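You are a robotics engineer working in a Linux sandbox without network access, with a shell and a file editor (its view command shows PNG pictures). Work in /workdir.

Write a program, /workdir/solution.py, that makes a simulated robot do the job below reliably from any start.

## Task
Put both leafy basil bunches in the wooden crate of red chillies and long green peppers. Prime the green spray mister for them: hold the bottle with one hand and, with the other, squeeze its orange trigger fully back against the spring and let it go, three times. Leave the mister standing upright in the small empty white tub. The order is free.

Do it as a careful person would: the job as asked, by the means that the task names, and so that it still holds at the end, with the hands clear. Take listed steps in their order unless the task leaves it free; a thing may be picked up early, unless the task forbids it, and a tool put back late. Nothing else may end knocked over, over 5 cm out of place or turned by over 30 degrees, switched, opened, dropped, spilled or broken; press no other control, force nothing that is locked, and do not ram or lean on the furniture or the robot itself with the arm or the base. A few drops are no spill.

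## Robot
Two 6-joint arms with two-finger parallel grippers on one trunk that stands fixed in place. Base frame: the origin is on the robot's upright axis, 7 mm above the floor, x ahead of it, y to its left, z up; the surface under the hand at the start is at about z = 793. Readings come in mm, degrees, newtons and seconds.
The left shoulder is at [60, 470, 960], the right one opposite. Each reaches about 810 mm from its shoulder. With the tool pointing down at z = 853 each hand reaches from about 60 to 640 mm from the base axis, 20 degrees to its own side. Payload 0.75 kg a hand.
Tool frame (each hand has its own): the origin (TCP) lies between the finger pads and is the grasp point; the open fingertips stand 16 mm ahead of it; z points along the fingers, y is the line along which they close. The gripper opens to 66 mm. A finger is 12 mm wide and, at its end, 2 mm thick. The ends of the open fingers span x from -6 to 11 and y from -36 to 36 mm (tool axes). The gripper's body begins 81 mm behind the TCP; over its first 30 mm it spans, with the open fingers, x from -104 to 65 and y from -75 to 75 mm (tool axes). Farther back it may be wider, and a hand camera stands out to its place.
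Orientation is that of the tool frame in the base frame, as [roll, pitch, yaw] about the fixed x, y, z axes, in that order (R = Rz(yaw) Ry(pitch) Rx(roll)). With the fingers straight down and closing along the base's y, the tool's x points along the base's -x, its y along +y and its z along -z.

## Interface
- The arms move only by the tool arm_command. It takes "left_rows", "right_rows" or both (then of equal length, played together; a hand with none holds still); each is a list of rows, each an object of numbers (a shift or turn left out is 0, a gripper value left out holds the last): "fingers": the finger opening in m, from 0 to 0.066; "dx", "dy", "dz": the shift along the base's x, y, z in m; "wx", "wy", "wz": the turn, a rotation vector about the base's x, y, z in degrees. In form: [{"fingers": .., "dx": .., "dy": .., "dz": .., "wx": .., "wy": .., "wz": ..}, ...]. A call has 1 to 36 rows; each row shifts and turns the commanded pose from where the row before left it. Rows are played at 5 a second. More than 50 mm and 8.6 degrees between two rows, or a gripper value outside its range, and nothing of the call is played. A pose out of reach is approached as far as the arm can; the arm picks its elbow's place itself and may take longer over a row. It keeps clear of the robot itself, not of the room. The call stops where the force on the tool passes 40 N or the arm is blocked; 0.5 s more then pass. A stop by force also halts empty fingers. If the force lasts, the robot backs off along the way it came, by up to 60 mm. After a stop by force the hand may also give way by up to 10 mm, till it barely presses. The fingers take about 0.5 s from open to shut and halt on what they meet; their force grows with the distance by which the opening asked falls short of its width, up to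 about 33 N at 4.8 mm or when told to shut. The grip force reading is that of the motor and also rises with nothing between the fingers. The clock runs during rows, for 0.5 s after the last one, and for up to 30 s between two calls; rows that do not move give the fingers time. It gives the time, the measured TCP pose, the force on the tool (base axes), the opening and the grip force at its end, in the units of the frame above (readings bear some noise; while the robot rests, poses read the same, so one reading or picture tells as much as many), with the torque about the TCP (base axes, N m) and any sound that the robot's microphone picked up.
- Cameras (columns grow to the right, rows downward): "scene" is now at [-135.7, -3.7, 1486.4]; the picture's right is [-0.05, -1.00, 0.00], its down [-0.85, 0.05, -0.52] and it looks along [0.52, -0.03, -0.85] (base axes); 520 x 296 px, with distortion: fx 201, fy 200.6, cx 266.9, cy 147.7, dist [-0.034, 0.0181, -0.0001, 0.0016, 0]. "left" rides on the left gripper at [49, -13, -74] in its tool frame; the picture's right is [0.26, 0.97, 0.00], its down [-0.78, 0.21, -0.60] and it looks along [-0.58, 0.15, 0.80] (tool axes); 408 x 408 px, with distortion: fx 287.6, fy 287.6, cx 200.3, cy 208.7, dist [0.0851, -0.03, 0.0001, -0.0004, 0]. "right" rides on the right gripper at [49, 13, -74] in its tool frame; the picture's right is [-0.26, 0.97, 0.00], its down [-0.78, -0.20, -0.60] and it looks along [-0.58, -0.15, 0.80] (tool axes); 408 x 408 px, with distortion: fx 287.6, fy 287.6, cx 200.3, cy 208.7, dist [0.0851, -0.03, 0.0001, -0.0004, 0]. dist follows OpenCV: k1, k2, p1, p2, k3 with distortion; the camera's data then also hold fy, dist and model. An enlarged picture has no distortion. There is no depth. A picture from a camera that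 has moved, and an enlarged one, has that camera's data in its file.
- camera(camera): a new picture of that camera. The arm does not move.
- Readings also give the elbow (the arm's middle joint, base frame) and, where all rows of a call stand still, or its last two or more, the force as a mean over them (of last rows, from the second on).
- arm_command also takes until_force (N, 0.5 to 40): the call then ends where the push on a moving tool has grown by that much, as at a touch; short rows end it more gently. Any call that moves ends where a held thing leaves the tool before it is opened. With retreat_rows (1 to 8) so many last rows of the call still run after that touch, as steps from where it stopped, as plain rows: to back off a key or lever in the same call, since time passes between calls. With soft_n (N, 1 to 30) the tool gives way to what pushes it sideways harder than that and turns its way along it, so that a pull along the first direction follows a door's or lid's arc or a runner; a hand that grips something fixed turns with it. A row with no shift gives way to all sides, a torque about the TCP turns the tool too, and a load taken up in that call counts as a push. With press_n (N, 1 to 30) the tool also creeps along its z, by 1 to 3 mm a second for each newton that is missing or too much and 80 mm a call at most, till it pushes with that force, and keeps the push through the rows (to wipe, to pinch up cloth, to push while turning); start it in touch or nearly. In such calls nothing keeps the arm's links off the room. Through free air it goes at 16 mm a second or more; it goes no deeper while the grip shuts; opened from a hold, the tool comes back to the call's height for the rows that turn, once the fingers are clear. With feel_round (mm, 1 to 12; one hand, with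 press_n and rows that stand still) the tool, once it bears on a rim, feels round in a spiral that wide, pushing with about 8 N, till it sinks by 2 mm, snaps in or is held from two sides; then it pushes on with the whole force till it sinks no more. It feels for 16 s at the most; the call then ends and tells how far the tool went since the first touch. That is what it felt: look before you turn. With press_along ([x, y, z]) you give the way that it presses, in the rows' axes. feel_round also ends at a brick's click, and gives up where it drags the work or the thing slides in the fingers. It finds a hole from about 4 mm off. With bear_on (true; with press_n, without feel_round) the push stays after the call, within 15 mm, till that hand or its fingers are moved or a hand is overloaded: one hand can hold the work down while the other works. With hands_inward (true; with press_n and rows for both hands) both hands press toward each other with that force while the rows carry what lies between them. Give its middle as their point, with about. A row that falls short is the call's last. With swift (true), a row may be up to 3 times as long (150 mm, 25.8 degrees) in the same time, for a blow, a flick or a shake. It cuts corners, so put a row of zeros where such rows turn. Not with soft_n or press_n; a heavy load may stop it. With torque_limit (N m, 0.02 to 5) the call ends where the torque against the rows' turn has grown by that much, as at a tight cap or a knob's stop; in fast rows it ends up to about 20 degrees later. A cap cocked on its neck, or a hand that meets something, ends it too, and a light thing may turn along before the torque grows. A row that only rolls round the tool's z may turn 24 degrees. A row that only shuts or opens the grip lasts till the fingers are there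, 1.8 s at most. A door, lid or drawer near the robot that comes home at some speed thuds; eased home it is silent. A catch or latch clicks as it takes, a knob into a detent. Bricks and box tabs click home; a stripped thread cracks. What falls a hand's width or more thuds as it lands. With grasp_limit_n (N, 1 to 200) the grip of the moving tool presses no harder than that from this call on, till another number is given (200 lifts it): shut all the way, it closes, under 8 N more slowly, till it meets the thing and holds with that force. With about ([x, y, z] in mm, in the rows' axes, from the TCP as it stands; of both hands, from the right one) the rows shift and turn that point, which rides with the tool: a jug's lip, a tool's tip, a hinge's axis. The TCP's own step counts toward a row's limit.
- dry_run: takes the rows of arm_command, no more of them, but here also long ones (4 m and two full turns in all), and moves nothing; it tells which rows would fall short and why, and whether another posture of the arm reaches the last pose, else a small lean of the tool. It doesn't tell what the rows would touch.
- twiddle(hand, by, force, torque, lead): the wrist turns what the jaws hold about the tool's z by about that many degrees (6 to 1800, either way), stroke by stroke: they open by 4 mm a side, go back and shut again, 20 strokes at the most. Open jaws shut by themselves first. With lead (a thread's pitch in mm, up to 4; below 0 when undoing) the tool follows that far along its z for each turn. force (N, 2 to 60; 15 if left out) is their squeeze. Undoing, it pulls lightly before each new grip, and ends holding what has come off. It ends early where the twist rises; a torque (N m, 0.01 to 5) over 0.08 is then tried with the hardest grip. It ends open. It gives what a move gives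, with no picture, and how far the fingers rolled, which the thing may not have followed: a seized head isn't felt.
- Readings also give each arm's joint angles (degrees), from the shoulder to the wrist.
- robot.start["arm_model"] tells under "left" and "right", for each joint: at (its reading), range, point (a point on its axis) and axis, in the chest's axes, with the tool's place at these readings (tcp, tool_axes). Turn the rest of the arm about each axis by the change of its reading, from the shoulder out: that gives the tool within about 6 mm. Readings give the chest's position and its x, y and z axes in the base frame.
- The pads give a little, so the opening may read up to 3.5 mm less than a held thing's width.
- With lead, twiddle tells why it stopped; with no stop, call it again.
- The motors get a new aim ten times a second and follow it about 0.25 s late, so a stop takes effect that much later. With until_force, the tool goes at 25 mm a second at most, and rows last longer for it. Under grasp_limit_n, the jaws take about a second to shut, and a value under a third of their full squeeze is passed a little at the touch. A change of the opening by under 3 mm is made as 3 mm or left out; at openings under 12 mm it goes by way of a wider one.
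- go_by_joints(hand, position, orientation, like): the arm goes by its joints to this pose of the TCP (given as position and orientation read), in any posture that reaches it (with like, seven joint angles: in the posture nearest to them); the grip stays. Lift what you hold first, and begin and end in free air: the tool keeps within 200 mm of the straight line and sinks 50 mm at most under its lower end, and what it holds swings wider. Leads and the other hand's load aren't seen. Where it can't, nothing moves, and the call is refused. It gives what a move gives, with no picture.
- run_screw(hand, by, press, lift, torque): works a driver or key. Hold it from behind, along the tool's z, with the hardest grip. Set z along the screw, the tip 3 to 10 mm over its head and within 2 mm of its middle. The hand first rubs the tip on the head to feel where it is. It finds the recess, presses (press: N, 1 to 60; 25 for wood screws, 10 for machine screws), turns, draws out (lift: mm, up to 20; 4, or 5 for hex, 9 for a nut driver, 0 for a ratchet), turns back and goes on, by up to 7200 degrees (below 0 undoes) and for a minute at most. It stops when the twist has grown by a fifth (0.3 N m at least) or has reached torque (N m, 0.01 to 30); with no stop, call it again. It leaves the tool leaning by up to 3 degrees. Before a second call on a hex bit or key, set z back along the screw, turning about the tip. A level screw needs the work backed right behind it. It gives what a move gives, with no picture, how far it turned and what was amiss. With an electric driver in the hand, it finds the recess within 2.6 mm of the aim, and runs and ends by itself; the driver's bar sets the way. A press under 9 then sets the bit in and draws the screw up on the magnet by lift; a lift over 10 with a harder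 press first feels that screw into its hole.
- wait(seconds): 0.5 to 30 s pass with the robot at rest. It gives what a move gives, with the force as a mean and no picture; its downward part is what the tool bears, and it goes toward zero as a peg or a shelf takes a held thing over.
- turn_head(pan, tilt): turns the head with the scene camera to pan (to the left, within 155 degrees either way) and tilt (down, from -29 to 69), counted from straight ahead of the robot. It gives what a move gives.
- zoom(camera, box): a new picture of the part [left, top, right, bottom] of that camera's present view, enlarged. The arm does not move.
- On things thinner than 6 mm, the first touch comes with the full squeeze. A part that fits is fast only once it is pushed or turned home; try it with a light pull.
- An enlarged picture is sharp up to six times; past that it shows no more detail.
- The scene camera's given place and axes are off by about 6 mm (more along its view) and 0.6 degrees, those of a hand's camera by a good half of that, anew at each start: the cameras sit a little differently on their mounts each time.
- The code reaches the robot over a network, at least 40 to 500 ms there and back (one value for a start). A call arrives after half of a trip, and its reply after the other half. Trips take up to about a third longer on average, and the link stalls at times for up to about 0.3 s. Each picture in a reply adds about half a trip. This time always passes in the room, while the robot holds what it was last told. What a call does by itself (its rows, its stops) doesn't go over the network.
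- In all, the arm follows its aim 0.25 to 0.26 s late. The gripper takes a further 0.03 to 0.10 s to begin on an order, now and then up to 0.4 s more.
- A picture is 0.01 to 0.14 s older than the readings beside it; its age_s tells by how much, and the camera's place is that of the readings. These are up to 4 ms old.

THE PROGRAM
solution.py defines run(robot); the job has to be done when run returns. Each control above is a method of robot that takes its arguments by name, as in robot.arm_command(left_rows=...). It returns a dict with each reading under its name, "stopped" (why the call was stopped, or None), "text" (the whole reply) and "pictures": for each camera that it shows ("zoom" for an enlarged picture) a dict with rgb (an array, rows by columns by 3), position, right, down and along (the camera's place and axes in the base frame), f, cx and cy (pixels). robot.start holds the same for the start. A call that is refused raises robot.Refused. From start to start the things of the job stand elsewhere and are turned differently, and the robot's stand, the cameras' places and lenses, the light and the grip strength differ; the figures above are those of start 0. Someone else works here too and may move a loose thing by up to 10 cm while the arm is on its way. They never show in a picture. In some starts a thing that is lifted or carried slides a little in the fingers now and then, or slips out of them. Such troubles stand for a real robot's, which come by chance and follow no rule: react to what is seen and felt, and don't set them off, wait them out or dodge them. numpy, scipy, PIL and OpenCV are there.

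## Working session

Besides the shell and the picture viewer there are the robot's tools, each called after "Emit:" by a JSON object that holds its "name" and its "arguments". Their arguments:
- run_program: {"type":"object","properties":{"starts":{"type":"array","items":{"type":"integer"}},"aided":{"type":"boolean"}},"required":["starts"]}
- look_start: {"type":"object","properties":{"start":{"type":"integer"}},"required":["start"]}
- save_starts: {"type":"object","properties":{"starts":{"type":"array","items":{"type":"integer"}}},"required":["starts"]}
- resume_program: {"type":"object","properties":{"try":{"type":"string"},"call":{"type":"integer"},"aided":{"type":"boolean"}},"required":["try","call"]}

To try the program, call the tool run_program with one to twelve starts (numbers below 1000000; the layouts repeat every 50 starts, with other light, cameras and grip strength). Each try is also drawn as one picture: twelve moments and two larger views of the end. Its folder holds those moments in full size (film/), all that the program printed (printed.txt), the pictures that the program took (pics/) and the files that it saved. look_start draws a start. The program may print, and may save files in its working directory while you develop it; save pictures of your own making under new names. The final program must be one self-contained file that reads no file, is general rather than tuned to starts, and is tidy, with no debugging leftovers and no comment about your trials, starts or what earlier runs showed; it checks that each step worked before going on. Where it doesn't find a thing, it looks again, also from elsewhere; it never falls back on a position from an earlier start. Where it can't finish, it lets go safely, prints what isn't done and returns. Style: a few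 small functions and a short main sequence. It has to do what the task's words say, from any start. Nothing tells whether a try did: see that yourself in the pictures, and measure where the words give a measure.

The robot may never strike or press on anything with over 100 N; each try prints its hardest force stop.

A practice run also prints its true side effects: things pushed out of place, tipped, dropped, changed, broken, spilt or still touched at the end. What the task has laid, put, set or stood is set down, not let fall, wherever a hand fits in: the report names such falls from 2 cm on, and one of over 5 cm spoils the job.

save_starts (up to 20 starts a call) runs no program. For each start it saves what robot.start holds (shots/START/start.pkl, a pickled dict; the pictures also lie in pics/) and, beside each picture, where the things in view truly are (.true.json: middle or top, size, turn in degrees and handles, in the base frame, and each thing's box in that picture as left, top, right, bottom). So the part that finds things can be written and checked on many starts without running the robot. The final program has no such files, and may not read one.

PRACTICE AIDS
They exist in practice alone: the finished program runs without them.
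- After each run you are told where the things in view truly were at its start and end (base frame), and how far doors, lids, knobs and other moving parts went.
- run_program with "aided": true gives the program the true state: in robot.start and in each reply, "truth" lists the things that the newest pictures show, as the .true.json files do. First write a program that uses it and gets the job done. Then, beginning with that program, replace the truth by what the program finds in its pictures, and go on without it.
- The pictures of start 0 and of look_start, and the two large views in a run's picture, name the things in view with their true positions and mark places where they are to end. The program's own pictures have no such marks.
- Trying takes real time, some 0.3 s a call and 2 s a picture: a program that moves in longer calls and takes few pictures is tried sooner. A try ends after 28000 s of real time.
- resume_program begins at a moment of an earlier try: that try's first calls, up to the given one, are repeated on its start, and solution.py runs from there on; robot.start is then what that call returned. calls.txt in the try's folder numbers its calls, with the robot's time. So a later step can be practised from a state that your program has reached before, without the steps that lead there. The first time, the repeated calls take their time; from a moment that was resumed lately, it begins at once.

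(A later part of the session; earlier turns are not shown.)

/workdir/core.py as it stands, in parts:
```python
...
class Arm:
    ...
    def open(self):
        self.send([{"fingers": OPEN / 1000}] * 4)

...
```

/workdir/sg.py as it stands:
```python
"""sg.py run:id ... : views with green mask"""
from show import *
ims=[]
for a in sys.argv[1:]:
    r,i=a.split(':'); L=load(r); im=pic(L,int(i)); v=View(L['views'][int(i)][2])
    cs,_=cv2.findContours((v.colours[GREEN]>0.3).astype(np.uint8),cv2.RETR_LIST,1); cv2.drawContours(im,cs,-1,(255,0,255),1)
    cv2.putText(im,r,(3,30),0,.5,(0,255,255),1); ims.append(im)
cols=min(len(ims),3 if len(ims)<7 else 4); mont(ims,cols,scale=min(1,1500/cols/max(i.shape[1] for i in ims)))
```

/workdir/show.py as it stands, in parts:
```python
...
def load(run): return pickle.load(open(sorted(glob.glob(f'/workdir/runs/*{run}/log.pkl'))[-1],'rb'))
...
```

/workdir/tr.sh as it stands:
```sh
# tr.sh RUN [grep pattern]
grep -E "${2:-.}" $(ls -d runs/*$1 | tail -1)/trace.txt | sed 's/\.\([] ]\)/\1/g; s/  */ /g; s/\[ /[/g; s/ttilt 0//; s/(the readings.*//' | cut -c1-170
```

Emit:
{"name": "run_program", "arguments": {"starts": [15,31,32,35,37,38,72,76,78,57,59,66], "aided": true}}

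```text
start 15: the program ran to its end; ended at 407 s after 203 calls; force stops 0; side effects: none; picture: runs/038_start15/film.png
truly, at the start (base frame, mm): basil bunch middle [343.0, 135.0, 843.0], turned -6.0 degrees; chilli crate middle [451.0, 384.0, 848.0], turned -97.0 degrees; basil bunch middle [324.0, 13.0, 835.0], turned 96.0 degrees; water mister middle [404.0, -137.0, 919.0], turned -19.0 degrees; water mister trigger middle [375.0, -127.0, 987.0], turned to -0.0 degrees (shut 0.0, open 20.0); small serving tub top [505.0, -28.0, 810.0], turned -11.0 degrees; red chilli middle [442.0, 277.0, 835.0], turned 178.0 degrees; red chilli middle [426.0, 288.0, 822.0], turned -176.0 degrees; yellow oxheart tomato middle [588.0, 237.0, 945.0], turned -85.0 degrees; red chilli middle [420.0, 307.0, 819.0], turned 175.0 degrees; red chilli middle [348.0, 323.0, 818.0], turned 92.0 degrees; red chilli middle [364.0, 324.0, 820.0], turned 101.0 degrees; pink beef tomato middle [504.0, 153.0, 843.0], turned -88.0 degrees; yellow oxheart tomato middle [602.0, 147.0, 931.0], turned -83.0 degrees; red chilli middle [446.0, 315.0, 836.0], turned -176.0 degrees; red chilli middle [501.0, 289.0, 857.0], turned -158.0 degrees
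truly, at the end (base frame, mm): basil bunch middle [482.0, 318.0, 891.0], turned 71.0 degrees; chilli crate middle [451.0, 384.0, 848.0], turned -97.0 degrees; basil bunch middle [397.0, 324.0, 883.0], turned 95.0 degrees; water mister middle [503.0, -27.0, 923.0], turned 177.0 degrees; water mister trigger middle [533.0, -29.0, 991.0], turned to -0.0 degrees (shut 0.0, open 20.0); long green pepper middle [379.0, 455.0, 872.0], turned -116.0 degrees; long green pepper middle [371.0, 481.0, 863.0], turned -109.0 degrees; long green pepper middle [427.0, 443.0, 881.0], turned 89.0 degrees; long green pepper middle [403.0, 449.0, 866.0], turned -104.0 degrees; long green pepper middle [399.0, 459.0, 849.0], turned -111.0 degrees; long green pepper middle [358.0, 428.0, 832.0], turned 83.0 degrees; long green pepper middle [453.0, 413.0, 876.0], turned 88.0 degrees; long green pepper middle [418.0, 405.0, 859.0], turned 78.0 degrees; long green pepper middle [442.0, 413.0, 861.0], turned 77.0 degrees; long green pepper middle [379.0, 421.0, 831.0], turned 79.0 degrees; long green pepper middle [464.0, 417.0, 860.0], turned -102.0 degrees
truly, parts that move: water mister trigger turns from 0 (shut) to 20 (open) degrees: -0 at the start, -0 to 20 on the way, -0 at the end
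Done.

start 31: the program ran to its end; ended at 428 s after 203 calls; force stops 0; side effects: none; picture: runs/038_start31/film.png
truly, at the start (base frame, mm): basil bunch middle [340.0, 53.0, 830.0], turned 7.0 degrees; chilli crate middle [362.0, 306.0, 835.0], turned -83.0 degrees; basil bunch middle [302.0, -54.0, 822.0], turned -84.0 degrees; water mister middle [420.0, -262.0, 906.0], turned -101.0 degrees; water mister trigger middle [426.0, -232.0, 974.0], turned to -0.0 degrees (shut 0.0, open 20.0); small serving tub top [458.0, -117.0, 797.0], turned 4.0 degrees; red chilli middle [379.0, 201.0, 822.0], turned -168.0 degrees; small serving tub middle [458.0, -117.0, 821.0], turned 4.0 degrees; red chilli middle [276.0, 223.0, 805.0], turned 106.0 degrees; red chilli middle [351.0, 224.0, 806.0], turned -171.0 degrees; red chilli middle [361.0, 208.0, 809.0], turned -162.0 degrees; red chilli middle [292.0, 227.0, 807.0], turned 114.0 degrees; red chilli middle [374.0, 239.0, 822.0], turned -163.0 degrees; red chilli middle [425.0, 190.0, 807.0], turned 179.0 degrees; yellow oxheart tomato middle [531.0, 197.0, 932.0], turned -71.0 degrees; pink beef tomato middle [469.0, 95.0, 830.0], turned -74.0 degrees
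truly, at the end (base frame, mm): basil bunch middle [424.0, 249.0, 880.0], turned 97.0 degrees; chilli crate middle [362.0, 306.0, 835.0], turned -83.0 degrees; basil bunch middle [323.0, 237.0, 866.0], turned 100.0 degrees; water mister middle [467.0, -114.0, 910.0], turned -176.0 degrees; water mister trigger middle [498.0, -112.0, 978.0], turned to -0.0 degrees (shut 0.0, open 20.0); small serving tub top [458.0, -117.0, 797.0], turned 4.0 degrees; long green pepper middle [325.0, 359.0, 869.0], turned 100.0 degrees; long green pepper middle [264.0, 381.0, 852.0], turned -92.0 degrees; long green pepper middle [277.0, 358.0, 861.0], turned -103.0 degrees; orange tomato middle [515.0, 490.0, 903.0], turned -72.0 degrees; long green pepper middle [301.0, 358.0, 852.0], turned -92.0 degrees; long green pepper middle [348.0, 434.0, 830.0], turned 7.0 degrees; long green pepper middle [294.0, 367.0, 836.0], turned -98.0 degrees; long green pepper middle [358.0, 334.0, 862.0], turned 103.0 degrees; long green pepper middle [316.0, 441.0, 807.0], turned -2.0 degrees; long green pepper middle [361.0, 400.0, 824.0], turned 36.0 degrees
truly, parts that move: water mister trigger turns from 0 (shut) to 20 (open) degrees: -0 at the start, -0 to 20 on the way, -0 at the end
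Done.

start 32: the program ran to its end; ended at 431 s after 231 calls; force stops 0; side effects: none; picture: runs/038_start32/film.png
truly, at the start (base frame, mm): basil bunch middle [333.0, -28.0, 829.0], turned -2.0 degrees; chilli crate middle [392.0, 219.0, 834.0], turned -91.0 degrees; basil bunch middle [320.0, -166.0, 821.0], turned 176.0 degrees; water mister middle [448.0, -324.0, 905.0], turned 57.0 degrees; water mister trigger middle [431.0, -350.0, 973.0], turned to -0.0 degrees (shut 0.0, open 20.0); small serving tub top [470.0, -183.0, 796.0], turned -92.0 degrees; red chilli middle [393.0, 113.0, 821.0], turned -176.0 degrees; red chilli middle [369.0, 140.0, 805.0], turned -179.0 degrees; red chilli middle [311.0, 151.0, 805.0], turned 106.0 degrees; red chilli middle [295.0, 150.0, 803.0], turned 97.0 degrees; red chilli middle [376.0, 122.0, 808.0], turned -171.0 degrees; red chilli middle [394.0, 151.0, 821.0], turned -171.0 degrees; long green pepper middle [356.0, 239.0, 844.0], turned 83.0 degrees; yellow oxheart tomato middle [542.0, 86.0, 931.0], turned -79.0 degrees; red chilli middle [437.0, 96.0, 806.0], turned 171.0 degrees; red chilli middle [450.0, 130.0, 843.0], turned -152.0 degrees
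truly, at the end (base frame, mm): basil bunch middle [449.0, 133.0, 871.0], turned 86.0 degrees; chilli crate middle [392.0, 219.0, 834.0], turned -91.0 degrees; basil bunch middle [362.0, 147.0, 874.0], turned 71.0 degrees; water mister middle [467.0, -174.0, 909.0], turned -92.0 degrees; water mister trigger middle [468.0, -144.0, 977.0], turned to -0.0 degrees (shut 0.0, open 20.0); small serving tub top [470.0, -183.0, 796.0], turned -91.0 degrees; long green pepper middle [305.0, 307.0, 851.0], turned -100.0 degrees; long green pepper middle [315.0, 283.0, 859.0], turned -111.0 degrees; long green pepper middle [363.0, 275.0, 867.0], turned 92.0 degrees; long green pepper middle [396.0, 347.0, 828.0], turned -2.0 degrees; long green pepper middle [338.0, 279.0, 851.0], turned -100.0 degrees; long green pepper middle [366.0, 359.0, 806.0], turned -10.0 degrees; long green pepper middle [333.0, 289.0, 834.0], turned -106.0 degrees; long green pepper middle [411.0, 371.0, 806.0], turned -17.0 degrees; long green pepper middle [354.0, 320.0, 809.0], turned -41.0 degrees; orange tomato middle [569.0, 379.0, 902.0], turned -80.0 degrees
truly, parts that move: water mister trigger turns from 0 (shut) to 20 (open) degrees: -0 at the start, -0 to 20 on the way, -0 at the end
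Done.

start 35: the program ran to its end; ended at 388 s after 198 calls; force stops 0; side effects: none; picture: runs/038_start35/film.png
truly, at the start (base frame, mm): basil bunch middle [328.0, 109.0, 842.0], turned 4.0 degrees; chilli crate middle [365.0, 361.0, 846.0], turned -86.0 degrees; basil bunch middle [314.0, -16.0, 834.0], turned 118.0 degrees; water mister middle [313.0, -192.0, 918.0], turned 27.0 degrees; water mister trigger middle [286.0, -206.0, 986.0], turned to -0.0 degrees (shut 0.0, open 20.0); small serving tub top [478.0, -33.0, 808.0], turned -86.0 degrees; red chilli middle [375.0, 255.0, 834.0], turned -171.0 degrees; yellow oxheart tomato middle [527.0, 242.0, 944.0], turned -74.0 degrees; red chilli middle [368.0, 228.0, 816.0], turned -14.0 degrees; red chilli middle [358.0, 263.0, 820.0], turned -166.0 degrees; red chilli middle [349.0, 280.0, 817.0], turned -174.0 degrees; red chilli middle [290.0, 286.0, 818.0], turned 111.0 degrees; red chilli middle [274.0, 283.0, 816.0], turned 102.0 degrees; red chilli middle [373.0, 293.0, 834.0], turned -166.0 degrees; red chilli middle [431.0, 277.0, 856.0], turned -147.0 degrees; red chilli middle [421.0, 242.0, 819.0], turned 176.0 degrees
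truly, at the end (base frame, mm): basil bunch middle [423.0, 281.0, 890.0], turned 103.0 degrees; chilli crate middle [365.0, 361.0, 846.0], turned -86.0 degrees; basil bunch middle [336.0, 285.0, 880.0], turned 99.0 degrees; water mister middle [480.0, -25.0, 922.0], turned -85.0 degrees; water mister trigger middle [477.0, 6.0, 990.0], turned to -0.0 degrees (shut 0.0, open 20.0); small serving tub top [478.0, -33.0, 808.0], turned -86.0 degrees; long green pepper middle [282.0, 418.0, 873.0], turned -106.0 degrees; long green pepper middle [330.0, 416.0, 880.0], turned 98.0 degrees; long green pepper middle [271.0, 441.0, 864.0], turned -95.0 degrees; long green pepper middle [306.0, 416.0, 864.0], turned -95.0 degrees; long green pepper middle [362.0, 389.0, 874.0], turned 99.0 degrees; long green pepper middle [300.0, 425.0, 848.0], turned -101.0 degrees; long green pepper middle [357.0, 489.0, 841.0], turned 3.0 degrees; long green pepper middle [350.0, 389.0, 860.0], turned 88.0 degrees; long green pepper middle [371.0, 397.0, 859.0], turned -92.0 degrees; long green pepper middle [328.0, 376.0, 857.0], turned 88.0 degrees
truly, parts that move: water mister trigger turns from 0 (shut) to 20 (open) degrees: -0 at the start, -0 to 20 on the way, -0 at the end
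Done.

start 37: the program ran to its end; ended at 377 s after 205 calls; force stops 0; side effects: none; picture: runs/038_start37/film.png
truly, at the start (base frame, mm): basil bunch middle [356.0, 45.0, 831.0], turned -6.0 degrees; chilli crate middle [434.0, 287.0, 836.0], turned -96.0 degrees; basil bunch middle [308.0, -92.0, 823.0], turned 174.0 degrees; water mister middle [392.0, -252.0, 907.0], turned 15.0 degrees; water mister trigger middle [362.0, -260.0, 975.0], turned to -0.0 degrees (shut 0.0, open 20.0); small serving tub top [480.0, -120.0, 798.0], turned -96.0 degrees; red chilli middle [427.0, 181.0, 823.0], turned 179.0 degrees; red chilli middle [348.0, 226.0, 808.0], turned 101.0 degrees; red chilli middle [411.0, 192.0, 810.0], turned -175.0 degrees; red chilli middle [405.0, 210.0, 807.0], turned 176.0 degrees; pink beef tomato middle [491.0, 58.0, 831.0], turned -87.0 degrees; red chilli middle [431.0, 219.0, 824.0], turned -176.0 degrees; yellow oxheart tomato middle [574.0, 143.0, 933.0], turned -84.0 degrees; red chilli middle [485.0, 194.0, 845.0], turned -157.0 degrees; red chilli middle [463.0, 208.0, 810.0], turned 162.0 degrees; long green pepper middle [400.0, 309.0, 846.0], turned 79.0 degrees
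truly, at the end (base frame, mm): basil bunch middle [477.0, 199.0, 876.0], turned 98.0 degrees; chilli crate middle [434.0, 287.0, 836.0], turned -96.0 degrees; basil bunch middle [396.0, 213.0, 868.0], turned 99.0 degrees; water mister middle [484.0, -109.0, 911.0], turned -97.0 degrees; water mister trigger middle [488.0, -78.0, 979.0], turned to -0.0 degrees (shut 0.0, open 20.0); small serving tub top [480.0, -120.0, 798.0], turned -96.0 degrees; long green pepper middle [355.0, 382.0, 854.0], turned -105.0 degrees; long green pepper middle [362.0, 357.0, 862.0], turned -116.0 degrees; long green pepper middle [410.0, 347.0, 870.0], turned 88.0 degrees; long green pepper middle [385.0, 351.0, 854.0], turned -105.0 degrees; long green pepper middle [381.0, 362.0, 837.0], turned -111.0 degrees; long green pepper middle [448.0, 415.0, 831.0], turned -6.0 degrees; long green pepper middle [420.0, 429.0, 808.0], turned -15.0 degrees; long green pepper middle [341.0, 330.0, 821.0], turned 83.0 degrees; long green pepper middle [437.0, 315.0, 864.0], turned 92.0 degrees; long green pepper middle [405.0, 391.0, 811.0], turned -46.0 degrees
truly, parts that move: water mister trigger turns from 0 (shut) to 20 (open) degrees: -0 at the start, -0 to 20 on the way, -0 at the end
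Done.

start 38: the program ran to its end; ended at 425 s after 209 calls; force stops 0; side effects: none; picture: runs/038_start38/film.png
truly, at the start (base frame, mm): basil bunch middle [384.0, 111.0, 844.0], turned -4.0 degrees; chilli crate middle [453.0, 356.0, 849.0], turned -94.0 degrees; basil bunch middle [350.0, 8.0, 836.0], turned 2.0 degrees; water mister middle [404.0, -249.0, 920.0], turned 10.0 degrees; water mister trigger middle [374.0, -254.0, 988.0], turned to -0.0 degrees (shut 0.0, open 20.0); small serving tub top [493.0, -123.0, 811.0], turned -178.0 degrees; red chilli middle [369.0, 291.0, 820.0], turned 104.0 degrees; red chilli middle [427.0, 277.0, 819.0], turned 179.0 degrees; red chilli middle [450.0, 249.0, 836.0], turned -179.0 degrees; small serving tub middle [493.0, -123.0, 835.0], turned -178.0 degrees; pink beef tomato middle [519.0, 129.0, 844.0], turned -85.0 degrees; red chilli middle [452.0, 287.0, 836.0], turned -173.0 degrees; red chilli middle [485.0, 278.0, 822.0], turned 164.0 degrees; long green pepper middle [418.0, 376.0, 859.0], turned 81.0 degrees; red chilli middle [508.0, 264.0, 858.0], turned -155.0 degrees; red chilli middle [504.0, 249.0, 819.0], turned 167.0 degrees
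truly, at the end (base frame, mm): basil bunch middle [502.0, 267.0, 891.0], turned 88.0 degrees; chilli crate middle [453.0, 356.0, 849.0], turned -94.0 degrees; basil bunch middle [407.0, 292.0, 873.0], turned 120.0 degrees; water mister middle [500.0, -118.0, 924.0], turned -176.0 degrees; water mister trigger middle [531.0, -116.0, 992.0], turned to -0.0 degrees (shut 0.0, open 20.0); small serving tub top [493.0, -123.0, 810.0], turned -178.0 degrees; long green pepper middle [368.0, 448.0, 864.0], turned -106.0 degrees; long green pepper middle [379.0, 423.0, 871.0], turned -114.0 degrees; long green pepper middle [414.0, 408.0, 882.0], turned 87.0 degrees; long green pepper middle [403.0, 418.0, 865.0], turned -101.0 degrees; long green pepper middle [398.0, 428.0, 849.0], turned -106.0 degrees; long green pepper middle [457.0, 382.0, 877.0], turned 94.0 degrees; long green pepper middle [422.0, 375.0, 860.0], turned 85.0 degrees; long green pepper middle [446.0, 384.0, 862.0], turned 82.0 degrees; long green pepper middle [378.0, 390.0, 831.0], turned 82.0 degrees; long green pepper middle [462.0, 484.0, 843.0], turned -4.0 degrees
truly, parts that move: water mister trigger turns from 0 (shut) to 20 (open) degrees: -0 at the start, -0 to 20 on the way, -0 at the end
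Done.

start 72: the program ran to its end; ended at 458 s after 224 calls; force stops 0; side effects: none; picture: runs/038_start72/film.png
truly, at the start (base frame, mm): basil bunch middle [263.0, -49.0, 840.0], turned -87.0 degrees; chilli crate middle [367.0, 211.0, 845.0], turned -89.0 degrees; basil bunch middle [323.0, -164.0, 832.0], turned -174.0 degrees; water mister middle [415.0, -355.0, 916.0], turned 124.0 degrees; small serving tub top [461.0, -188.0, 807.0], turned -89.0 degrees; red chilli middle [322.0, 99.0, 816.0], turned 6.0 degrees; red chilli middle [372.0, 104.0, 832.0], turned -174.0 degrees; red chilli middle [347.0, 130.0, 816.0], turned -177.0 degrees; red chilli middle [355.0, 113.0, 819.0], turned -168.0 degrees; red chilli middle [288.0, 139.0, 817.0], turned 108.0 degrees; red chilli middle [364.0, 78.0, 814.0], turned -17.0 degrees; red chilli middle [272.0, 137.0, 815.0], turned 100.0 degrees; red chilli middle [371.0, 142.0, 832.0], turned -169.0 degrees; yellow oxheart tomato middle [523.0, 84.0, 942.0], turned -77.0 degrees; long green pepper middle [330.0, 228.0, 855.0], turned 86.0 degrees; red chilli middle [429.0, 124.0, 854.0], turned -150.0 degrees
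truly, at the end (base frame, mm): basil bunch middle [399.0, 120.0, 887.0], turned 91.0 degrees; chilli crate middle [358.0, 206.0, 845.0], turned -91.0 degrees; basil bunch middle [332.0, 126.0, 877.0], turned 103.0 degrees; water mister middle [454.0, -181.0, 920.0], turned -88.0 degrees; water mister trigger middle [452.0, -150.0, 988.0], turned to -0.0 degrees (shut 0.0, open 20.0); long green pepper middle [271.0, 294.0, 862.0], turned -100.0 degrees; long green pepper middle [281.0, 269.0, 869.0], turned -111.0 degrees; long green pepper middle [361.0, 334.0, 839.0], turned -2.0 degrees; orange tomato middle [537.0, 377.0, 913.0], turned -78.0 degrees; long green pepper middle [331.0, 346.0, 817.0], turned -10.0 degrees; long green pepper middle [329.0, 260.0, 877.0], turned 96.0 degrees; long green pepper middle [376.0, 358.0, 817.0], turned -16.0 degrees; long green pepper middle [304.0, 265.0, 861.0], turned -100.0 degrees; long green pepper middle [299.0, 275.0, 844.0], turned -105.0 degrees; long green pepper middle [320.0, 307.0, 820.0], turned -41.0 degrees; long green pepper middle [369.0, 298.0, 834.0], turned 29.0 degrees
truly, parts that move: water mister trigger turns from 0 (shut) to 20 (open) degrees: -0 at the start, -0 to 20 on the way, -0 at the end
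Looking again: stopped in row 8 (right hand): the held thing left the tool; the commanded pose is now the measured one
Done.

start 76: the program ran to its end; ended at 377 s after 210 calls; force stops 0; side effects: none; picture: runs/038_start76/film.png
truly, at the start (base frame, mm): basil bunch middle [282.0, -138.0, 834.0], turned 175.0 degrees; chilli crate middle [377.0, 122.0, 839.0], turned -93.0 degrees; basil bunch middle [305.0, -213.0, 826.0], turned -3.0 degrees; water mister middle [420.0, -404.0, 910.0], turned 166.0 degrees; water mister trigger middle [450.0, -411.0, 978.0], turned to -0.0 degrees (shut 0.0, open 20.0); small serving tub top [442.0, -283.0, 801.0], turned -93.0 degrees; orange tomato middle [560.0, 275.0, 907.0], turned -82.0 degrees; long green pepper middle [401.0, 273.0, 811.0], turned -19.0 degrees; yellow plum tomato middle [658.0, 379.0, 928.0], turned 20.0 degrees; long green pepper middle [384.0, 251.0, 834.0], turned -5.0 degrees; yellow plum tomato middle [662.0, 375.0, 885.0], turned -1.0 degrees; yellow plum tomato middle [652.0, 309.0, 926.0], turned -36.0 degrees; yellow plum tomato middle [649.0, 335.0, 882.0], turned 70.0 degrees; long green pepper middle [294.0, 213.0, 856.0], turned -102.0 degrees; yellow plum tomato middle [688.0, 352.0, 947.0], turned 87.0 degrees; yellow plum tomato middle [671.0, 345.0, 907.0], turned 149.0 degrees
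truly, at the end (base frame, mm): basil bunch middle [426.0, 35.0, 877.0], turned 92.0 degrees; chilli crate middle [377.0, 122.0, 839.0], turned -93.0 degrees; basil bunch middle [358.0, 48.0, 863.0], turned 103.0 degrees; water mister middle [438.0, -276.0, 914.0], turned -94.0 degrees; water mister trigger middle [440.0, -245.0, 982.0], turned to -0.0 degrees (shut 0.0, open 20.0); small serving tub top [442.0, -283.0, 801.0], turned -93.0 degrees; pickling cucumber middle [590.0, -389.0, 927.0], turned -68.0 degrees; pickling cucumber middle [583.0, -399.0, 899.0], turned -84.0 degrees; pickling cucumber middle [577.0, -311.0, 947.0], turned 91.0 degrees; pickling cucumber middle [608.0, -473.0, 894.0], turned -89.0 degrees; pickling cucumber middle [618.0, -380.0, 937.0], turned 111.0 degrees; long green pepper middle [293.0, 213.0, 856.0], turned -102.0 degrees; long green pepper middle [385.0, 250.0, 833.0], turned -2.0 degrees; long green pepper middle [355.0, 263.0, 811.0], turned -12.0 degrees; pickling cucumber middle [640.0, -487.0, 909.0], turned -70.0 degrees; long green pepper middle [401.0, 273.0, 811.0], turned -19.0 degrees
truly, parts that move: water mister trigger turns from 0 (shut) to 20 (open) degrees: -0 at the start, -0 to 20 on the way, -0 at the end
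Done.

start 78: the program ran to its end; ended at 464 s after 235 calls; force stops 0; side effects: none; picture: runs/038_start78/film.png
truly, at the start (base frame, mm): basil bunch middle [364.0, 42.0, 846.0], turned 101.0 degrees; chilli crate middle [412.0, 308.0, 851.0], turned -84.0 degrees; basil bunch middle [398.0, -64.0, 838.0], turned 14.0 degrees; water mister middle [460.0, -242.0, 922.0], turned -97.0 degrees; water mister trigger middle [464.0, -211.0, 990.0], turned to -0.0 degrees (shut 0.0, open 20.0); small serving tub top [539.0, -81.0, 813.0], turned -84.0 degrees; red chilli middle [340.0, 231.0, 822.0], turned 113.0 degrees; red chilli middle [399.0, 227.0, 822.0], turned -172.0 degrees; red chilli middle [408.0, 210.0, 825.0], turned -163.0 degrees; red chilli middle [426.0, 202.0, 838.0], turned -169.0 degrees; red chilli middle [422.0, 241.0, 838.0], turned -164.0 degrees; long green pepper middle [374.0, 323.0, 861.0], turned 90.0 degrees; red chilli middle [472.0, 191.0, 823.0], turned 178.0 degrees; long green pepper middle [327.0, 362.0, 878.0], turned -104.0 degrees; long green pepper middle [312.0, 331.0, 836.0], turned 95.0 degrees; long green pepper middle [333.0, 330.0, 833.0], turned 91.0 degrees
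truly, at the end (base frame, mm): basil bunch middle [475.0, 230.0, 890.0], turned 105.0 degrees; chilli crate middle [412.0, 308.0, 851.0], turned -84.0 degrees; basil bunch middle [370.0, 236.0, 865.0], turned 126.0 degrees; water mister middle [539.0, -71.0, 926.0], turned -98.0 degrees; water mister trigger middle [544.0, -41.0, 994.0], turned to -0.0 degrees (shut 0.0, open 20.0); long green pepper middle [312.0, 386.0, 865.0], turned -96.0 degrees; long green pepper middle [371.0, 354.0, 883.0], turned 101.0 degrees; long green pepper middle [327.0, 364.0, 864.0], turned -104.0 degrees; long green pepper middle [353.0, 361.0, 866.0], turned -96.0 degrees; long green pepper middle [400.0, 436.0, 845.0], turned 5.0 degrees; long green pepper middle [346.0, 370.0, 850.0], turned -97.0 degrees; long green pepper middle [369.0, 444.0, 823.0], turned -3.0 degrees; long green pepper middle [412.0, 334.0, 879.0], turned 103.0 degrees; long green pepper middle [363.0, 404.0, 825.0], turned -35.0 degrees; long green pepper middle [413.0, 401.0, 840.0], turned 36.0 degrees; long green pepper middle [413.0, 461.0, 823.0], turned -10.0 degrees
truly, parts that move: water mister trigger turns from 0 (shut) to 20 (open) degrees: -0 at the start, -0 to 20 on the way, -0 at the end
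Done.

start 57: the program ran to its end; ended at 371 s after 214 calls; force stops 0; side effects: none; picture: runs/038_start57/film.png
truly, at the start (base frame, mm): basil bunch middle [322.0, -65.0, 833.0], turned -3.0 degrees; chilli crate middle [387.0, 182.0, 837.0], turned -93.0 degrees; basil bunch middle [310.0, -237.0, 825.0], turned 43.0 degrees; water mister middle [368.0, -382.0, 909.0], turned 140.0 degrees; small serving tub top [441.0, -237.0, 799.0], turned 85.0 degrees; orange tomato middle [568.0, 337.0, 906.0], turned -82.0 degrees; long green pepper middle [393.0, 310.0, 833.0], turned -4.0 degrees; long green pepper middle [410.0, 333.0, 809.0], turned -18.0 degrees; long green pepper middle [303.0, 272.0, 855.0], turned -102.0 degrees; long green pepper middle [358.0, 241.0, 871.0], turned 91.0 degrees; long green pepper middle [311.0, 247.0, 865.0], turned -112.0 degrees; yellow plum tomato middle [666.0, 442.0, 926.0], turned 20.0 degrees; long green pepper middle [334.0, 243.0, 856.0], turned -101.0 degrees; long green pepper middle [328.0, 253.0, 840.0], turned -110.0 degrees; long green pepper middle [440.0, 265.0, 817.0], turned -140.0 degrees; yellow plum tomato middle [661.0, 371.0, 925.0], turned -35.0 degrees
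truly, at the end (base frame, mm): basil bunch middle [450.0, 87.0, 866.0], turned 64.0 degrees; chilli crate middle [383.0, 176.0, 837.0], turned -93.0 degrees; basil bunch middle [358.0, 97.0, 862.0], turned 86.0 degrees; water mister middle [441.0, -226.0, 912.0], turned -94.0 degrees; water mister trigger middle [444.0, -196.0, 980.0], turned to -0.0 degrees (shut 0.0, open 20.0); small serving tub top [441.0, -237.0, 799.0], turned 85.0 degrees; long green pepper middle [295.0, 263.0, 844.0], turned -104.0 degrees; long green pepper middle [390.0, 302.0, 831.0], turned -1.0 degrees; long green pepper middle [360.0, 317.0, 809.0], turned -11.0 degrees; long green pepper middle [405.0, 329.0, 809.0], turned -16.0 degrees; long green pepper middle [307.0, 238.0, 838.0], turned -111.0 degrees; orange tomato middle [568.0, 337.0, 906.0], turned -82.0 degrees; long green pepper middle [346.0, 276.0, 811.0], turned -44.0 degrees; long green pepper middle [337.0, 227.0, 844.0], turned -114.0 degrees; long green pepper middle [401.0, 264.0, 826.0], turned 34.0 degrees; long green pepper middle [353.0, 209.0, 861.0], turned 85.0 degrees
truly, parts that move: water mister trigger turns from 0 (shut) to 20 (open) degrees: -0 at the start, -0 to 20 on the way, -0 at the end
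Done.

start 59: the program ran to its end; ended at 519 s after 234 calls; force stops 0; side effects: none; picture: runs/038_start59/film.png
truly, at the start (base frame, mm): basil bunch middle [390.0, 29.0, 830.0], turned -3.0 degrees; chilli crate middle [455.0, 275.0, 835.0], turned -93.0 degrees; basil bunch middle [353.0, -90.0, 822.0], turned 172.0 degrees; water mister middle [390.0, -282.0, 906.0], turned -143.0 degrees; water mister trigger middle [414.0, -264.0, 974.0], turned to -0.0 degrees (shut 0.0, open 20.0); small serving tub top [552.0, -164.0, 797.0], turned 86.0 degrees; red chilli middle [372.0, 209.0, 806.0], turned 105.0 degrees; red chilli middle [430.0, 196.0, 805.0], turned 179.0 degrees; red chilli middle [437.0, 179.0, 808.0], turned -172.0 degrees; red chilli middle [453.0, 168.0, 822.0], turned -178.0 degrees; red chilli middle [455.0, 207.0, 822.0], turned -172.0 degrees; long green pepper middle [419.0, 295.0, 845.0], turned 82.0 degrees; red chilli middle [497.0, 151.0, 807.0], turned 170.0 degrees; long green pepper middle [378.0, 341.0, 862.0], turned -112.0 degrees; long green pepper middle [359.0, 313.0, 820.0], turned 87.0 degrees; long green pepper middle [380.0, 308.0, 817.0], turned 83.0 degrees
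truly, at the end (base frame, mm): basil bunch middle [502.0, 199.0, 879.0], turned 96.0 degrees; chilli crate middle [455.0, 275.0, 835.0], turned -93.0 degrees; basil bunch middle [414.0, 205.0, 867.0], turned 97.0 degrees; water mister middle [552.0, -157.0, 910.0], turned -94.0 degrees; water mister trigger middle [554.0, -126.0, 978.0], turned to -0.0 degrees (shut 0.0, open 20.0); long green pepper middle [371.0, 365.0, 852.0], turned -102.0 degrees; long green pepper middle [379.0, 341.0, 861.0], turned -112.0 degrees; long green pepper middle [426.0, 334.0, 868.0], turned 91.0 degrees; long green pepper middle [402.0, 337.0, 853.0], turned -102.0 degrees; long green pepper middle [397.0, 347.0, 836.0], turned -109.0 degrees; long green pepper middle [462.0, 404.0, 830.0], turned -3.0 degrees; long green pepper middle [432.0, 416.0, 807.0], turned -12.0 degrees; long green pepper middle [420.0, 377.0, 810.0], turned -43.0 degrees; long green pepper middle [359.0, 313.0, 820.0], turned 87.0 degrees; long green pepper middle [455.0, 304.0, 863.0], turned 96.0 degrees; long green pepper middle [444.0, 305.0, 848.0], turned 83.0 degrees
truly, parts that move: water mister trigger turns from 0 (shut) to 20 (open) degrees: -0 at the start, -0 to 20 on the way, -0 at the end
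Done.

start 66: the program ran to its end; ended at 524 s after 264 calls; force stops 0; side effects: none; picture: runs/038_start66/film.png
truly, at the start (base frame, mm): basil bunch middle [325.0, -37.0, 843.0], turned -4.0 degrees; chilli crate middle [394.0, 208.0, 847.0], turned -94.0 degrees; basil bunch middle [342.0, -183.0, 835.0], turned -138.0 degrees; water mister middle [307.0, -305.0, 919.0], turned -31.0 degrees; water mister trigger middle [281.0, -289.0, 987.0], turned to -0.0 degrees (shut 0.0, open 20.0); small serving tub top [468.0, -321.0, 809.0], turned 84.0 degrees; orange tomato middle [578.0, 360.0, 916.0], turned -83.0 degrees; pickling cucumber middle [591.0, -226.0, 955.0], turned 90.0 degrees; pickling cucumber middle [604.0, -304.0, 936.0], turned -69.0 degrees; long green pepper middle [402.0, 337.0, 843.0], turned -5.0 degrees; small serving tub middle [468.0, -321.0, 834.0], turned 84.0 degrees; long green pepper middle [366.0, 268.0, 881.0], turned 90.0 degrees; long green pepper middle [312.0, 300.0, 865.0], turned -103.0 degrees; long green pepper middle [420.0, 359.0, 820.0], turned -19.0 degrees; pickling cucumber middle [597.0, -314.0, 908.0], turned -84.0 degrees; long green pepper middle [319.0, 275.0, 875.0], turned -113.0 degrees
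truly, at the end (base frame, mm): basil bunch middle [444.0, 120.0, 889.0], turned 90.0 degrees; chilli crate middle [395.0, 208.0, 847.0], turned -94.0 degrees; basil bunch middle [358.0, 135.0, 879.0], turned 107.0 degrees; water mister middle [470.0, -312.0, 923.0], turned -96.0 degrees; water mister trigger middle [473.0, -282.0, 991.0], turned to -0.0 degrees (shut 0.0, open 20.0); small serving tub top [468.0, -321.0, 809.0], turned 84.0 degrees; long green pepper middle [309.0, 300.0, 863.0], turned -106.0 degrees; long green pepper middle [320.0, 277.0, 860.0], turned -113.0 degrees; long green pepper middle [356.0, 261.0, 880.0], turned 86.0 degrees; long green pepper middle [404.0, 335.0, 842.0], turned -5.0 degrees; long green pepper middle [374.0, 349.0, 820.0], turned -13.0 degrees; long green pepper middle [346.0, 269.0, 863.0], turned -105.0 degrees; long green pepper middle [340.0, 279.0, 847.0], turned -106.0 degrees; long green pepper middle [420.0, 359.0, 819.0], turned -19.0 degrees; long green pepper middle [361.0, 310.0, 822.0], turned -44.0 degrees; long green pepper middle [410.0, 298.0, 837.0], turned 27.0 degrees
truly, parts that move: water mister trigger turns from 0 (shut) to 20 (open) degrees: -0 at the start, -0 to 20 on the way, -0 at the end
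Looking again: the right arm does not reach
Looking again: the basil is not where it was
Looking again: the right arm does not reach
Done.
```

```bash
cd /workdir && cat > cr.py <<'E'
"""when the crate moved"""
import pickle,glob,sys,numpy as np
for f in sorted(glob.glob('runs/%s_*/log.pkl'%sys.argv[1])):
    V=pickle.load(open(f,'rb'))['views']; o=[]
    for a,b in zip(V,V[1:]):
        for k in 'chilli crate','small serving tub top':
          if k in a[3]:
            d=np.subtract(*(x[3][k].get('top') or x[3][k]['centre'] for x in (b,a)))
            if np.linalg.norm(d)>1.5: o.append((k[:6],a[0],b[0],d.tolist()))
    if o: print(f[5:-8],o)
E
python3 cr.py '03[78]'; python3 cr.py 025;  sh tr.sh 038_start66 | grep -B4 "does not reach" | cut -c1-150
```

```text
037_start1 [('chilli', 51, 73, [6.0, 6.0, 0.0]), ('chilli', 80, 101, [-2.0, -8.0, 0.0])]
037_start22 [('chilli', 67, 86, [-5.0, -4.0, 0.0])]
037_start26 [('chilli', 62, 84, [-1.0, -3.0, 0.0])]
038_start57 [('chilli', 67, 89, [-4.0, -6.0, 0.0])]
038_start72 [('chilli', 66, 85, [-9.0, -5.0, 0.0])]
025_start14 [('chilli', 64, 103, [-4.0, -1.0, 0.0])]
[57 120s] basil v13 | [345 -174 807] -162 ERR [-8 -4] -24 112
[58 120s] count_packed [5148 666] 1 level 807
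[58 120s] move_basil
[62 133s] basil v15 | [353 -175 807] -141 ERR [-13 1] -3 112
[62 133s] PRINT Looking again: the right arm does not reach
--
[82 169s] basil v20 | [424 -144 807] -161 ERR [-6 -6] -24 112
[83 169s] count_packed [5094 648] 1 level 807
[83 169s] move_basil
[87 183s] basil v22 | [435 -145 807] -141 ERR [-13 2] -4 112
[87 183s] PRINT Looking again: the right arm does not reach
```

```bash
cd /workdir && sh tr.sh 038_start57 | awk -F'[][ ]' '$2>=66 && $2<=90' | cut -c1-140; sh tr.sh 038_start72 | awk -F'[][ ]' '$2>=66 && $2<=86' | cut -c1-140;  sh tr.sh 038_start66 | grep -v " fit" | awk -F'[][ ]' '$2>=56 && $2<=135' | cut -c1-140; sh tr.sh 038_start72 | grep -B3 '!!.*left the'
```

```text
[67 124s] basil v16 | [299 -245 799] 39 ERR [-13 2] -4 112
[74 132s] held basil [309 -244 818] [-6 5 -7] tilt 0 foot 796.0 w 52.5
[74 132s] shut right w 52.5 [310 -235 818] lean 0 q [43 26 109 0 44 4] 
[75 135s] held basil [309 -244 924] [-6 5 -6] tilt 0 foot 901.0 w 52.2
[76 140s] held basil [356 85 904] [-13 4 -1] tilt 11 foot 873.0 w 51.4
[77 141s] held basil [360 87 911] [-13 4 -1] tilt 13 foot 881.0 w 51.4
[78 144s] held basil [360 88 877] [-11 4 2] tilt 37 foot 816.0 w 50.3
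[79 146s] open right [353 99 880]
[81 152s] held basil [347 92 939] [22 1 75] tilt 3 foot 830.0 w 32.9
[81 152s] shut right w 32.9 [340 103 943] lean 24 q [64 57 33 0 66 -28] 
[82 155s] open right [340 103 943]
[89 166s] fit crate scene v17 0.30 [392 168 799] yaw 0 tilt 0 moved [-4 -5 0] ERR [9 -8 3] 0  
[89 166s] fit crate scene v17 0.30 [392 167 799] yaw 0 tilt 0 moved [4 -5 0] ERR [9 -9 3] 0  
[89 166s] fit mister scene v17 0.48 [363 -373 798] yaw -40 tilt 0 moved [0 -0 -0] ERR [3 3 2] -0  
[89 166s] fit tub scene v17 0.46 [442 -235 799] yaw 85 tilt 0 moved [0 0 -0] ERR [1 2 3] 0  
[89 166s] fit tomato scene v17 0.56 [454 -51 798] yaw 1 tilt 0 moved [-1 -5 -0] 
[89 166s] fit tomato scene v17 0.57 [454 -51 798] yaw 4 tilt 0 moved [2 1 -0] 
[89 166s] basil v17
[90 166s] count_packed [4842 4680] 2 level 799
[90 166s] bring_mister
[90 166s] plan_carry lean 0 q [18 4 93 0 83 58] [55 31 57 -0 91 -35] [323 -373 821] [323 -93 821] 90
[66 154s] basil v16 | [340 -166 806] -179 ERR [-17 4] -5 112
[72 164s] held basil [325 -159 828] [-2 8 -4] tilt 0 foot 804.0 w 52.6
[72 164s] shut right w 52.6 [324 -168 827] lean 0 q [49 33 96 -0 51 -132] 
[73 167s] held basil [326 -158 928] [-3 8 -4] tilt 0 foot 903.0 w 52.4
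[74 173s] held basil [321 127 929] [5 -5 -3] tilt 28 foot 879.0 w 51.8
[75 175s] held basil [326 129 883] [4 -5 0] tilt 20 foot 844.0 w 51.5
[76 177s] open right [329 118 873]
[78 184s] held basil [302 137 955] [43 -4 72] tilt 11 foot 838.0 w 33.6
[78 184s] shut right w 33.6 [309 127 950] lean 27 q [70 58 32 -8 65 -24] 
[79 185s] open right [309 127 949]
[85 197s] fit crate scene v17 0.29 [358 190 806] yaw 2 tilt 0 moved [-9 -6 -0] ERR [0 -16 2] 0  
[85 197s] fit crate scene v17 0.29 [358 190 806] yaw 2 tilt 0 moved [2 -6 0] ERR [0 -16 2] -0  
[85 197s] fit mister scene v17 0.57 [405 -353 805] yaw -56 tilt 0 moved [0 -0 -0] ERR [-4 -7 1] -0  
[85 197s] fit tub scene v17 0.55 [456 -194 806] yaw 91 tilt 0 moved [-0 0 -0] ERR [-5 -6 2] 0  
[85 197s] fit tomato scene v17 0.60 [439 -26 805] yaw 6 tilt 0 moved [-3 -8 -1] 
[85 197s] fit tomato scene v17 0.59 [439 -26 805] yaw 6 tilt 0 moved [-3 2 -1] 
[85 197s] basil v17
[86 197s] count_packed [4419 5067] 2 level 806
[86 197s] bring_mister
[86 197s] plan_carry lean 0 q [19 12 82 0 85 75] [58 29 60 -0 91 -32] [297 -353 828] [297 -92 828] 90
[57 120s] basil v13 | [345 -174 807] -162 ERR [-8 -4] -24 112
[58 120s] count_packed [5148 666] 1 level 807
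[58 120s] move_basil
[62 133s] basil v15 | [353 -175 807] -141 ERR [-13 1] -3 112
[62 133s] PRINT Looking again: the right arm does not reach
[70 150s] basil v16 | [344 -174 807] -161 ERR [-7 -5] -23 112
[71 150s] count_packed [5094 666] 1 level 807
[71 150s] move_basil
[74 157s] basil v18 | [350 -175 807] -153 ERR [-11 -1] -15 112
[76 159s] basil v19 | [430 -146 807] -155 ERR [-9 -1] -18 112
[76 159s] PRINT Looking again: the basil is not where it was
[82 169s] basil v20 | [424 -144 807] -161 ERR [-6 -6] -24 112
[83 169s] count_packed [5094 648] 1 level 807
[83 169s] move_basil
[87 183s] basil v22 | [435 -145 807] -141 ERR [-13 2] -4 112
[87 183s] PRINT Looking again: the right arm does not reach
[94 199s] basil v23 | [425 -144 807] -161 ERR [-7 -6] -24 112
[95 199s] count_packed [5202 684] 1 level 807
[95 199s] move_basil
[98 206s] basil v25 | [432 -144 807] -152 ERR [-12 -1] -15 112
[100 208s] basil v26 | [434 -144 807] -153 ERR [-14 0] -16 112
[106 216s] held basil [420 -148 828] [-1 -7 -7] tilt 0 foot 806.0 w 47.8
[106 216s] shut right w 47.8 [417 -151 826] lean 8 q [42 51 65 -1 73 15] 
[107 218s] held basil [419 -148 907] [-0 -6 -7] tilt 0 foot 886.0 w 47.6
[108 221s] held basil [330 -51 910] [-2 -7 -7] tilt 9 foot 880.0 w 47.6
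[109 224s] held basil [328 -53 837] [-2 -6 -7] tilt 9 foot 807.0 w 47.6
[110 226s] open right [326 -56 835]
[112 232s] held basil [300 -52 906] [-33 -7 72] tilt 0 foot 807.0 w 32.8
[112 232s] shut right w 32.8 [299 -55 904] lean 0 q [60 39 69 -0 72 61] 
[113 234s] open right [299 -55 904]
[120 245s] basil v27 | [340 -57 807] -175 ERR [-7 1] -10 112
[121 245s] count_packed [5139 675] 1 level 807
[121 245s] move_basil
[125 259s] basil v29 | [348 -52 807] -173 ERR [-15 -2] -8 112
[128 262s] basil v30 | [350 -51 807] -176 ERR [-17 -3] -11 112
[134 270s] held basil [336 -47 828] [-2 11 -7] tilt 0 foot 806.0 w 51.2
[134 270s] shut left w 51.2 [335 -52 829] lean 8 q [-65 67 33 8 77 109] 
[135 273s] held basil [335 -48 920] [-1 10 -7] tilt 5 foot 896.0 w 51.2
[188 389s] held water [289 -77 1011] [-23 -0 92] tilt 0 foot 804.0 w 23.8
[188 389s] shut right w 23.8 [290 -85 1009] lean 15 q [55 20 78 9 68 142] 
[189 392s] held water [289 -77 1063] [-42 -4 141] tilt 0 foot 804.0 w 0.0
[189 392s] !! [] stopped in row 8 (right hand): the held thing left the tool; the commanded pose is now the measured one
```

```bash
cd /workdir && for d in runs/03[78]_*; do grep "fit crate" $d/trace.txt | sed -n '3p;$p' | sed 's/\.\([] ]\)/\1/g; s/  */ /g; s/\[ /[/g' | awk -v d=${d#runs/} '{ if (NR==1) printf d" "; match($0,/v[0-9]+ [0-9.]+ \[[^]]*\] yaw -?[0-9]+/); a=substr($0,RSTART,RLENGTH); match($0,/ERR \[[^]]*\] -?[0-9]+/); printf a" "substr($0,RSTART,RLENGTH)" | "} END{print ""}'; done; python3 sg.py 038_start15:10 038_start72:17 038_start31:10 038_start76:10
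```

```text
037_start1 v9 0.36 [460 254 806] yaw -1 ERR [1 -4 1] -1 | v40 0.36 [464 251 806] yaw 1 ERR [1 -5 1] -0 | 
037_start10 v9 0.31 [472 333 794] yaw -4 ERR [8 11 0] -0 | v35 0.30 [472 332 795] yaw -4 ERR [8 10 1] -0 | 
037_start14 v9 0.28 [457 243 809] yaw -2 ERR [8 -10 -1] -0 | v43 0.28 [457 242 809] yaw -2 ERR [8 -10 -1] -0 | 
037_start15 v9 0.34 [457 402 805] yaw -4 ERR [6 18 -2] -0 | v53 0.33 [458 404 805] yaw -4 ERR [7 20 -2] -0 | 
037_start17 v9 0.31 [358 182 793] yaw 4 ERR [2 18 2] 0 | v34 0.31 [358 182 793] yaw 4 ERR [2 18 2] 0 | 
037_start18 v9 0.30 [387 257 805] yaw 7 ERR [7 -11 -2] 0 | v42 0.29 [387 257 805] yaw 7 ERR [7 -11 -2] 0 | 
037_start22 v9 0.29 [367 199 807] yaw 4 ERR [-0 -12 4] 0 | v57 0.27 [362 195 807] yaw 3 ERR [-0 -12 4] -0 | 
037_start25 v9 0.30 [382 380 805] yaw 5 ERR [9 22 1] -1 | v44 0.30 [381 379 805] yaw 5 ERR [8 21 1] -1 | 
037_start26 v9 0.32 [379 113 799] yaw -0 ERR [2 -9 4] -0 | v34 0.31 [379 110 799] yaw 0 ERR [3 -8 4] 0 | 
037_start28 v9 0.34 [412 317 801] yaw 9 ERR [0 9 1] -0 | v38 0.34 [412 316 802] yaw 9 ERR [-0 8 2] -0 | 
037_start30 v9 0.33 [446 259 807] yaw -3 ERR [8 -1 -0] -1 | v38 0.32 [446 259 807] yaw -3 ERR [8 -1 -0] -1 | 
037_start31 v9 0.35 [359 319 797] yaw 10 ERR [-3 13 3] -0 | v29 0.35 [359 319 797] yaw 10 ERR [-3 13 3] -0 | 
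038_start15 v9 0.33 [458 403 805] yaw -4 ERR [7 19 -2] -0 | v36 0.33 [459 404 805] yaw -4 ERR [8 20 -2] -0 | 
038_start31 v9 0.35 [358 318 797] yaw 10 ERR [-4 12 3] -0 | v34 0.35 [358 318 797] yaw 10 ERR [-4 12 3] -0 | 
038_start32 v9 0.33 [396 206 795] yaw 1 ERR [4 -13 2] -1 | v38 0.33 [396 205 796] yaw 1 ERR [4 -14 3] -1 | 
038_start35 v9 0.31 [374 367 804] yaw 7 ERR [9 6 -1] -0 | v35 0.30 [374 367 803] yaw 7 ERR [9 6 -2] -0 | 
038_start37 v9 0.34 [455 288 798] yaw -4 ERR [21 1 3] -1 | v35 0.34 [455 289 798] yaw -4 ERR [21 2 3] -1 | 
038_start38 v9 0.35 [459 357 813] yaw -1 ERR [6 1 5] -0 | v35 0.34 [460 358 813] yaw -1 ERR [7 2 5] -0 | 
038_start57 v13 0.31 [396 173 799] yaw 0 ERR [9 -9 3] 0 | v35 0.30 [392 167 799] yaw 0 ERR [9 -9 3] 0 | 
038_start59 v9 0.30 [457 279 794] yaw 0 ERR [2 4 0] 0 | v38 0.29 [457 279 795] yaw 0 ERR [2 4 1] 0 | 
038_start66 v9 0.32 [399 203 807] yaw -2 ERR [5 -5 1] -1 | v49 0.32 [400 208 807] yaw -1 ERR [5 -0 1] -0 | 
038_start72 v9 0.31 [367 196 805] yaw 4 ERR [0 -15 1] -0 | v38 0.29 [358 190 806] yaw 2 ERR [0 -16 2] 0 | 
038_start76 v9 0.28 [385 116 799] yaw -0 ERR [8 -6 1] -0 | v34 0.28 [385 116 799] yaw -0 ERR [8 -6 1] -0 | 
038_start78 v9 0.28 [421 312 807] yaw 8 ERR [9 4 -3] -1 | v39 0.28 [421 312 807] yaw 8 ERR [9 4 -3] -1 | 
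```

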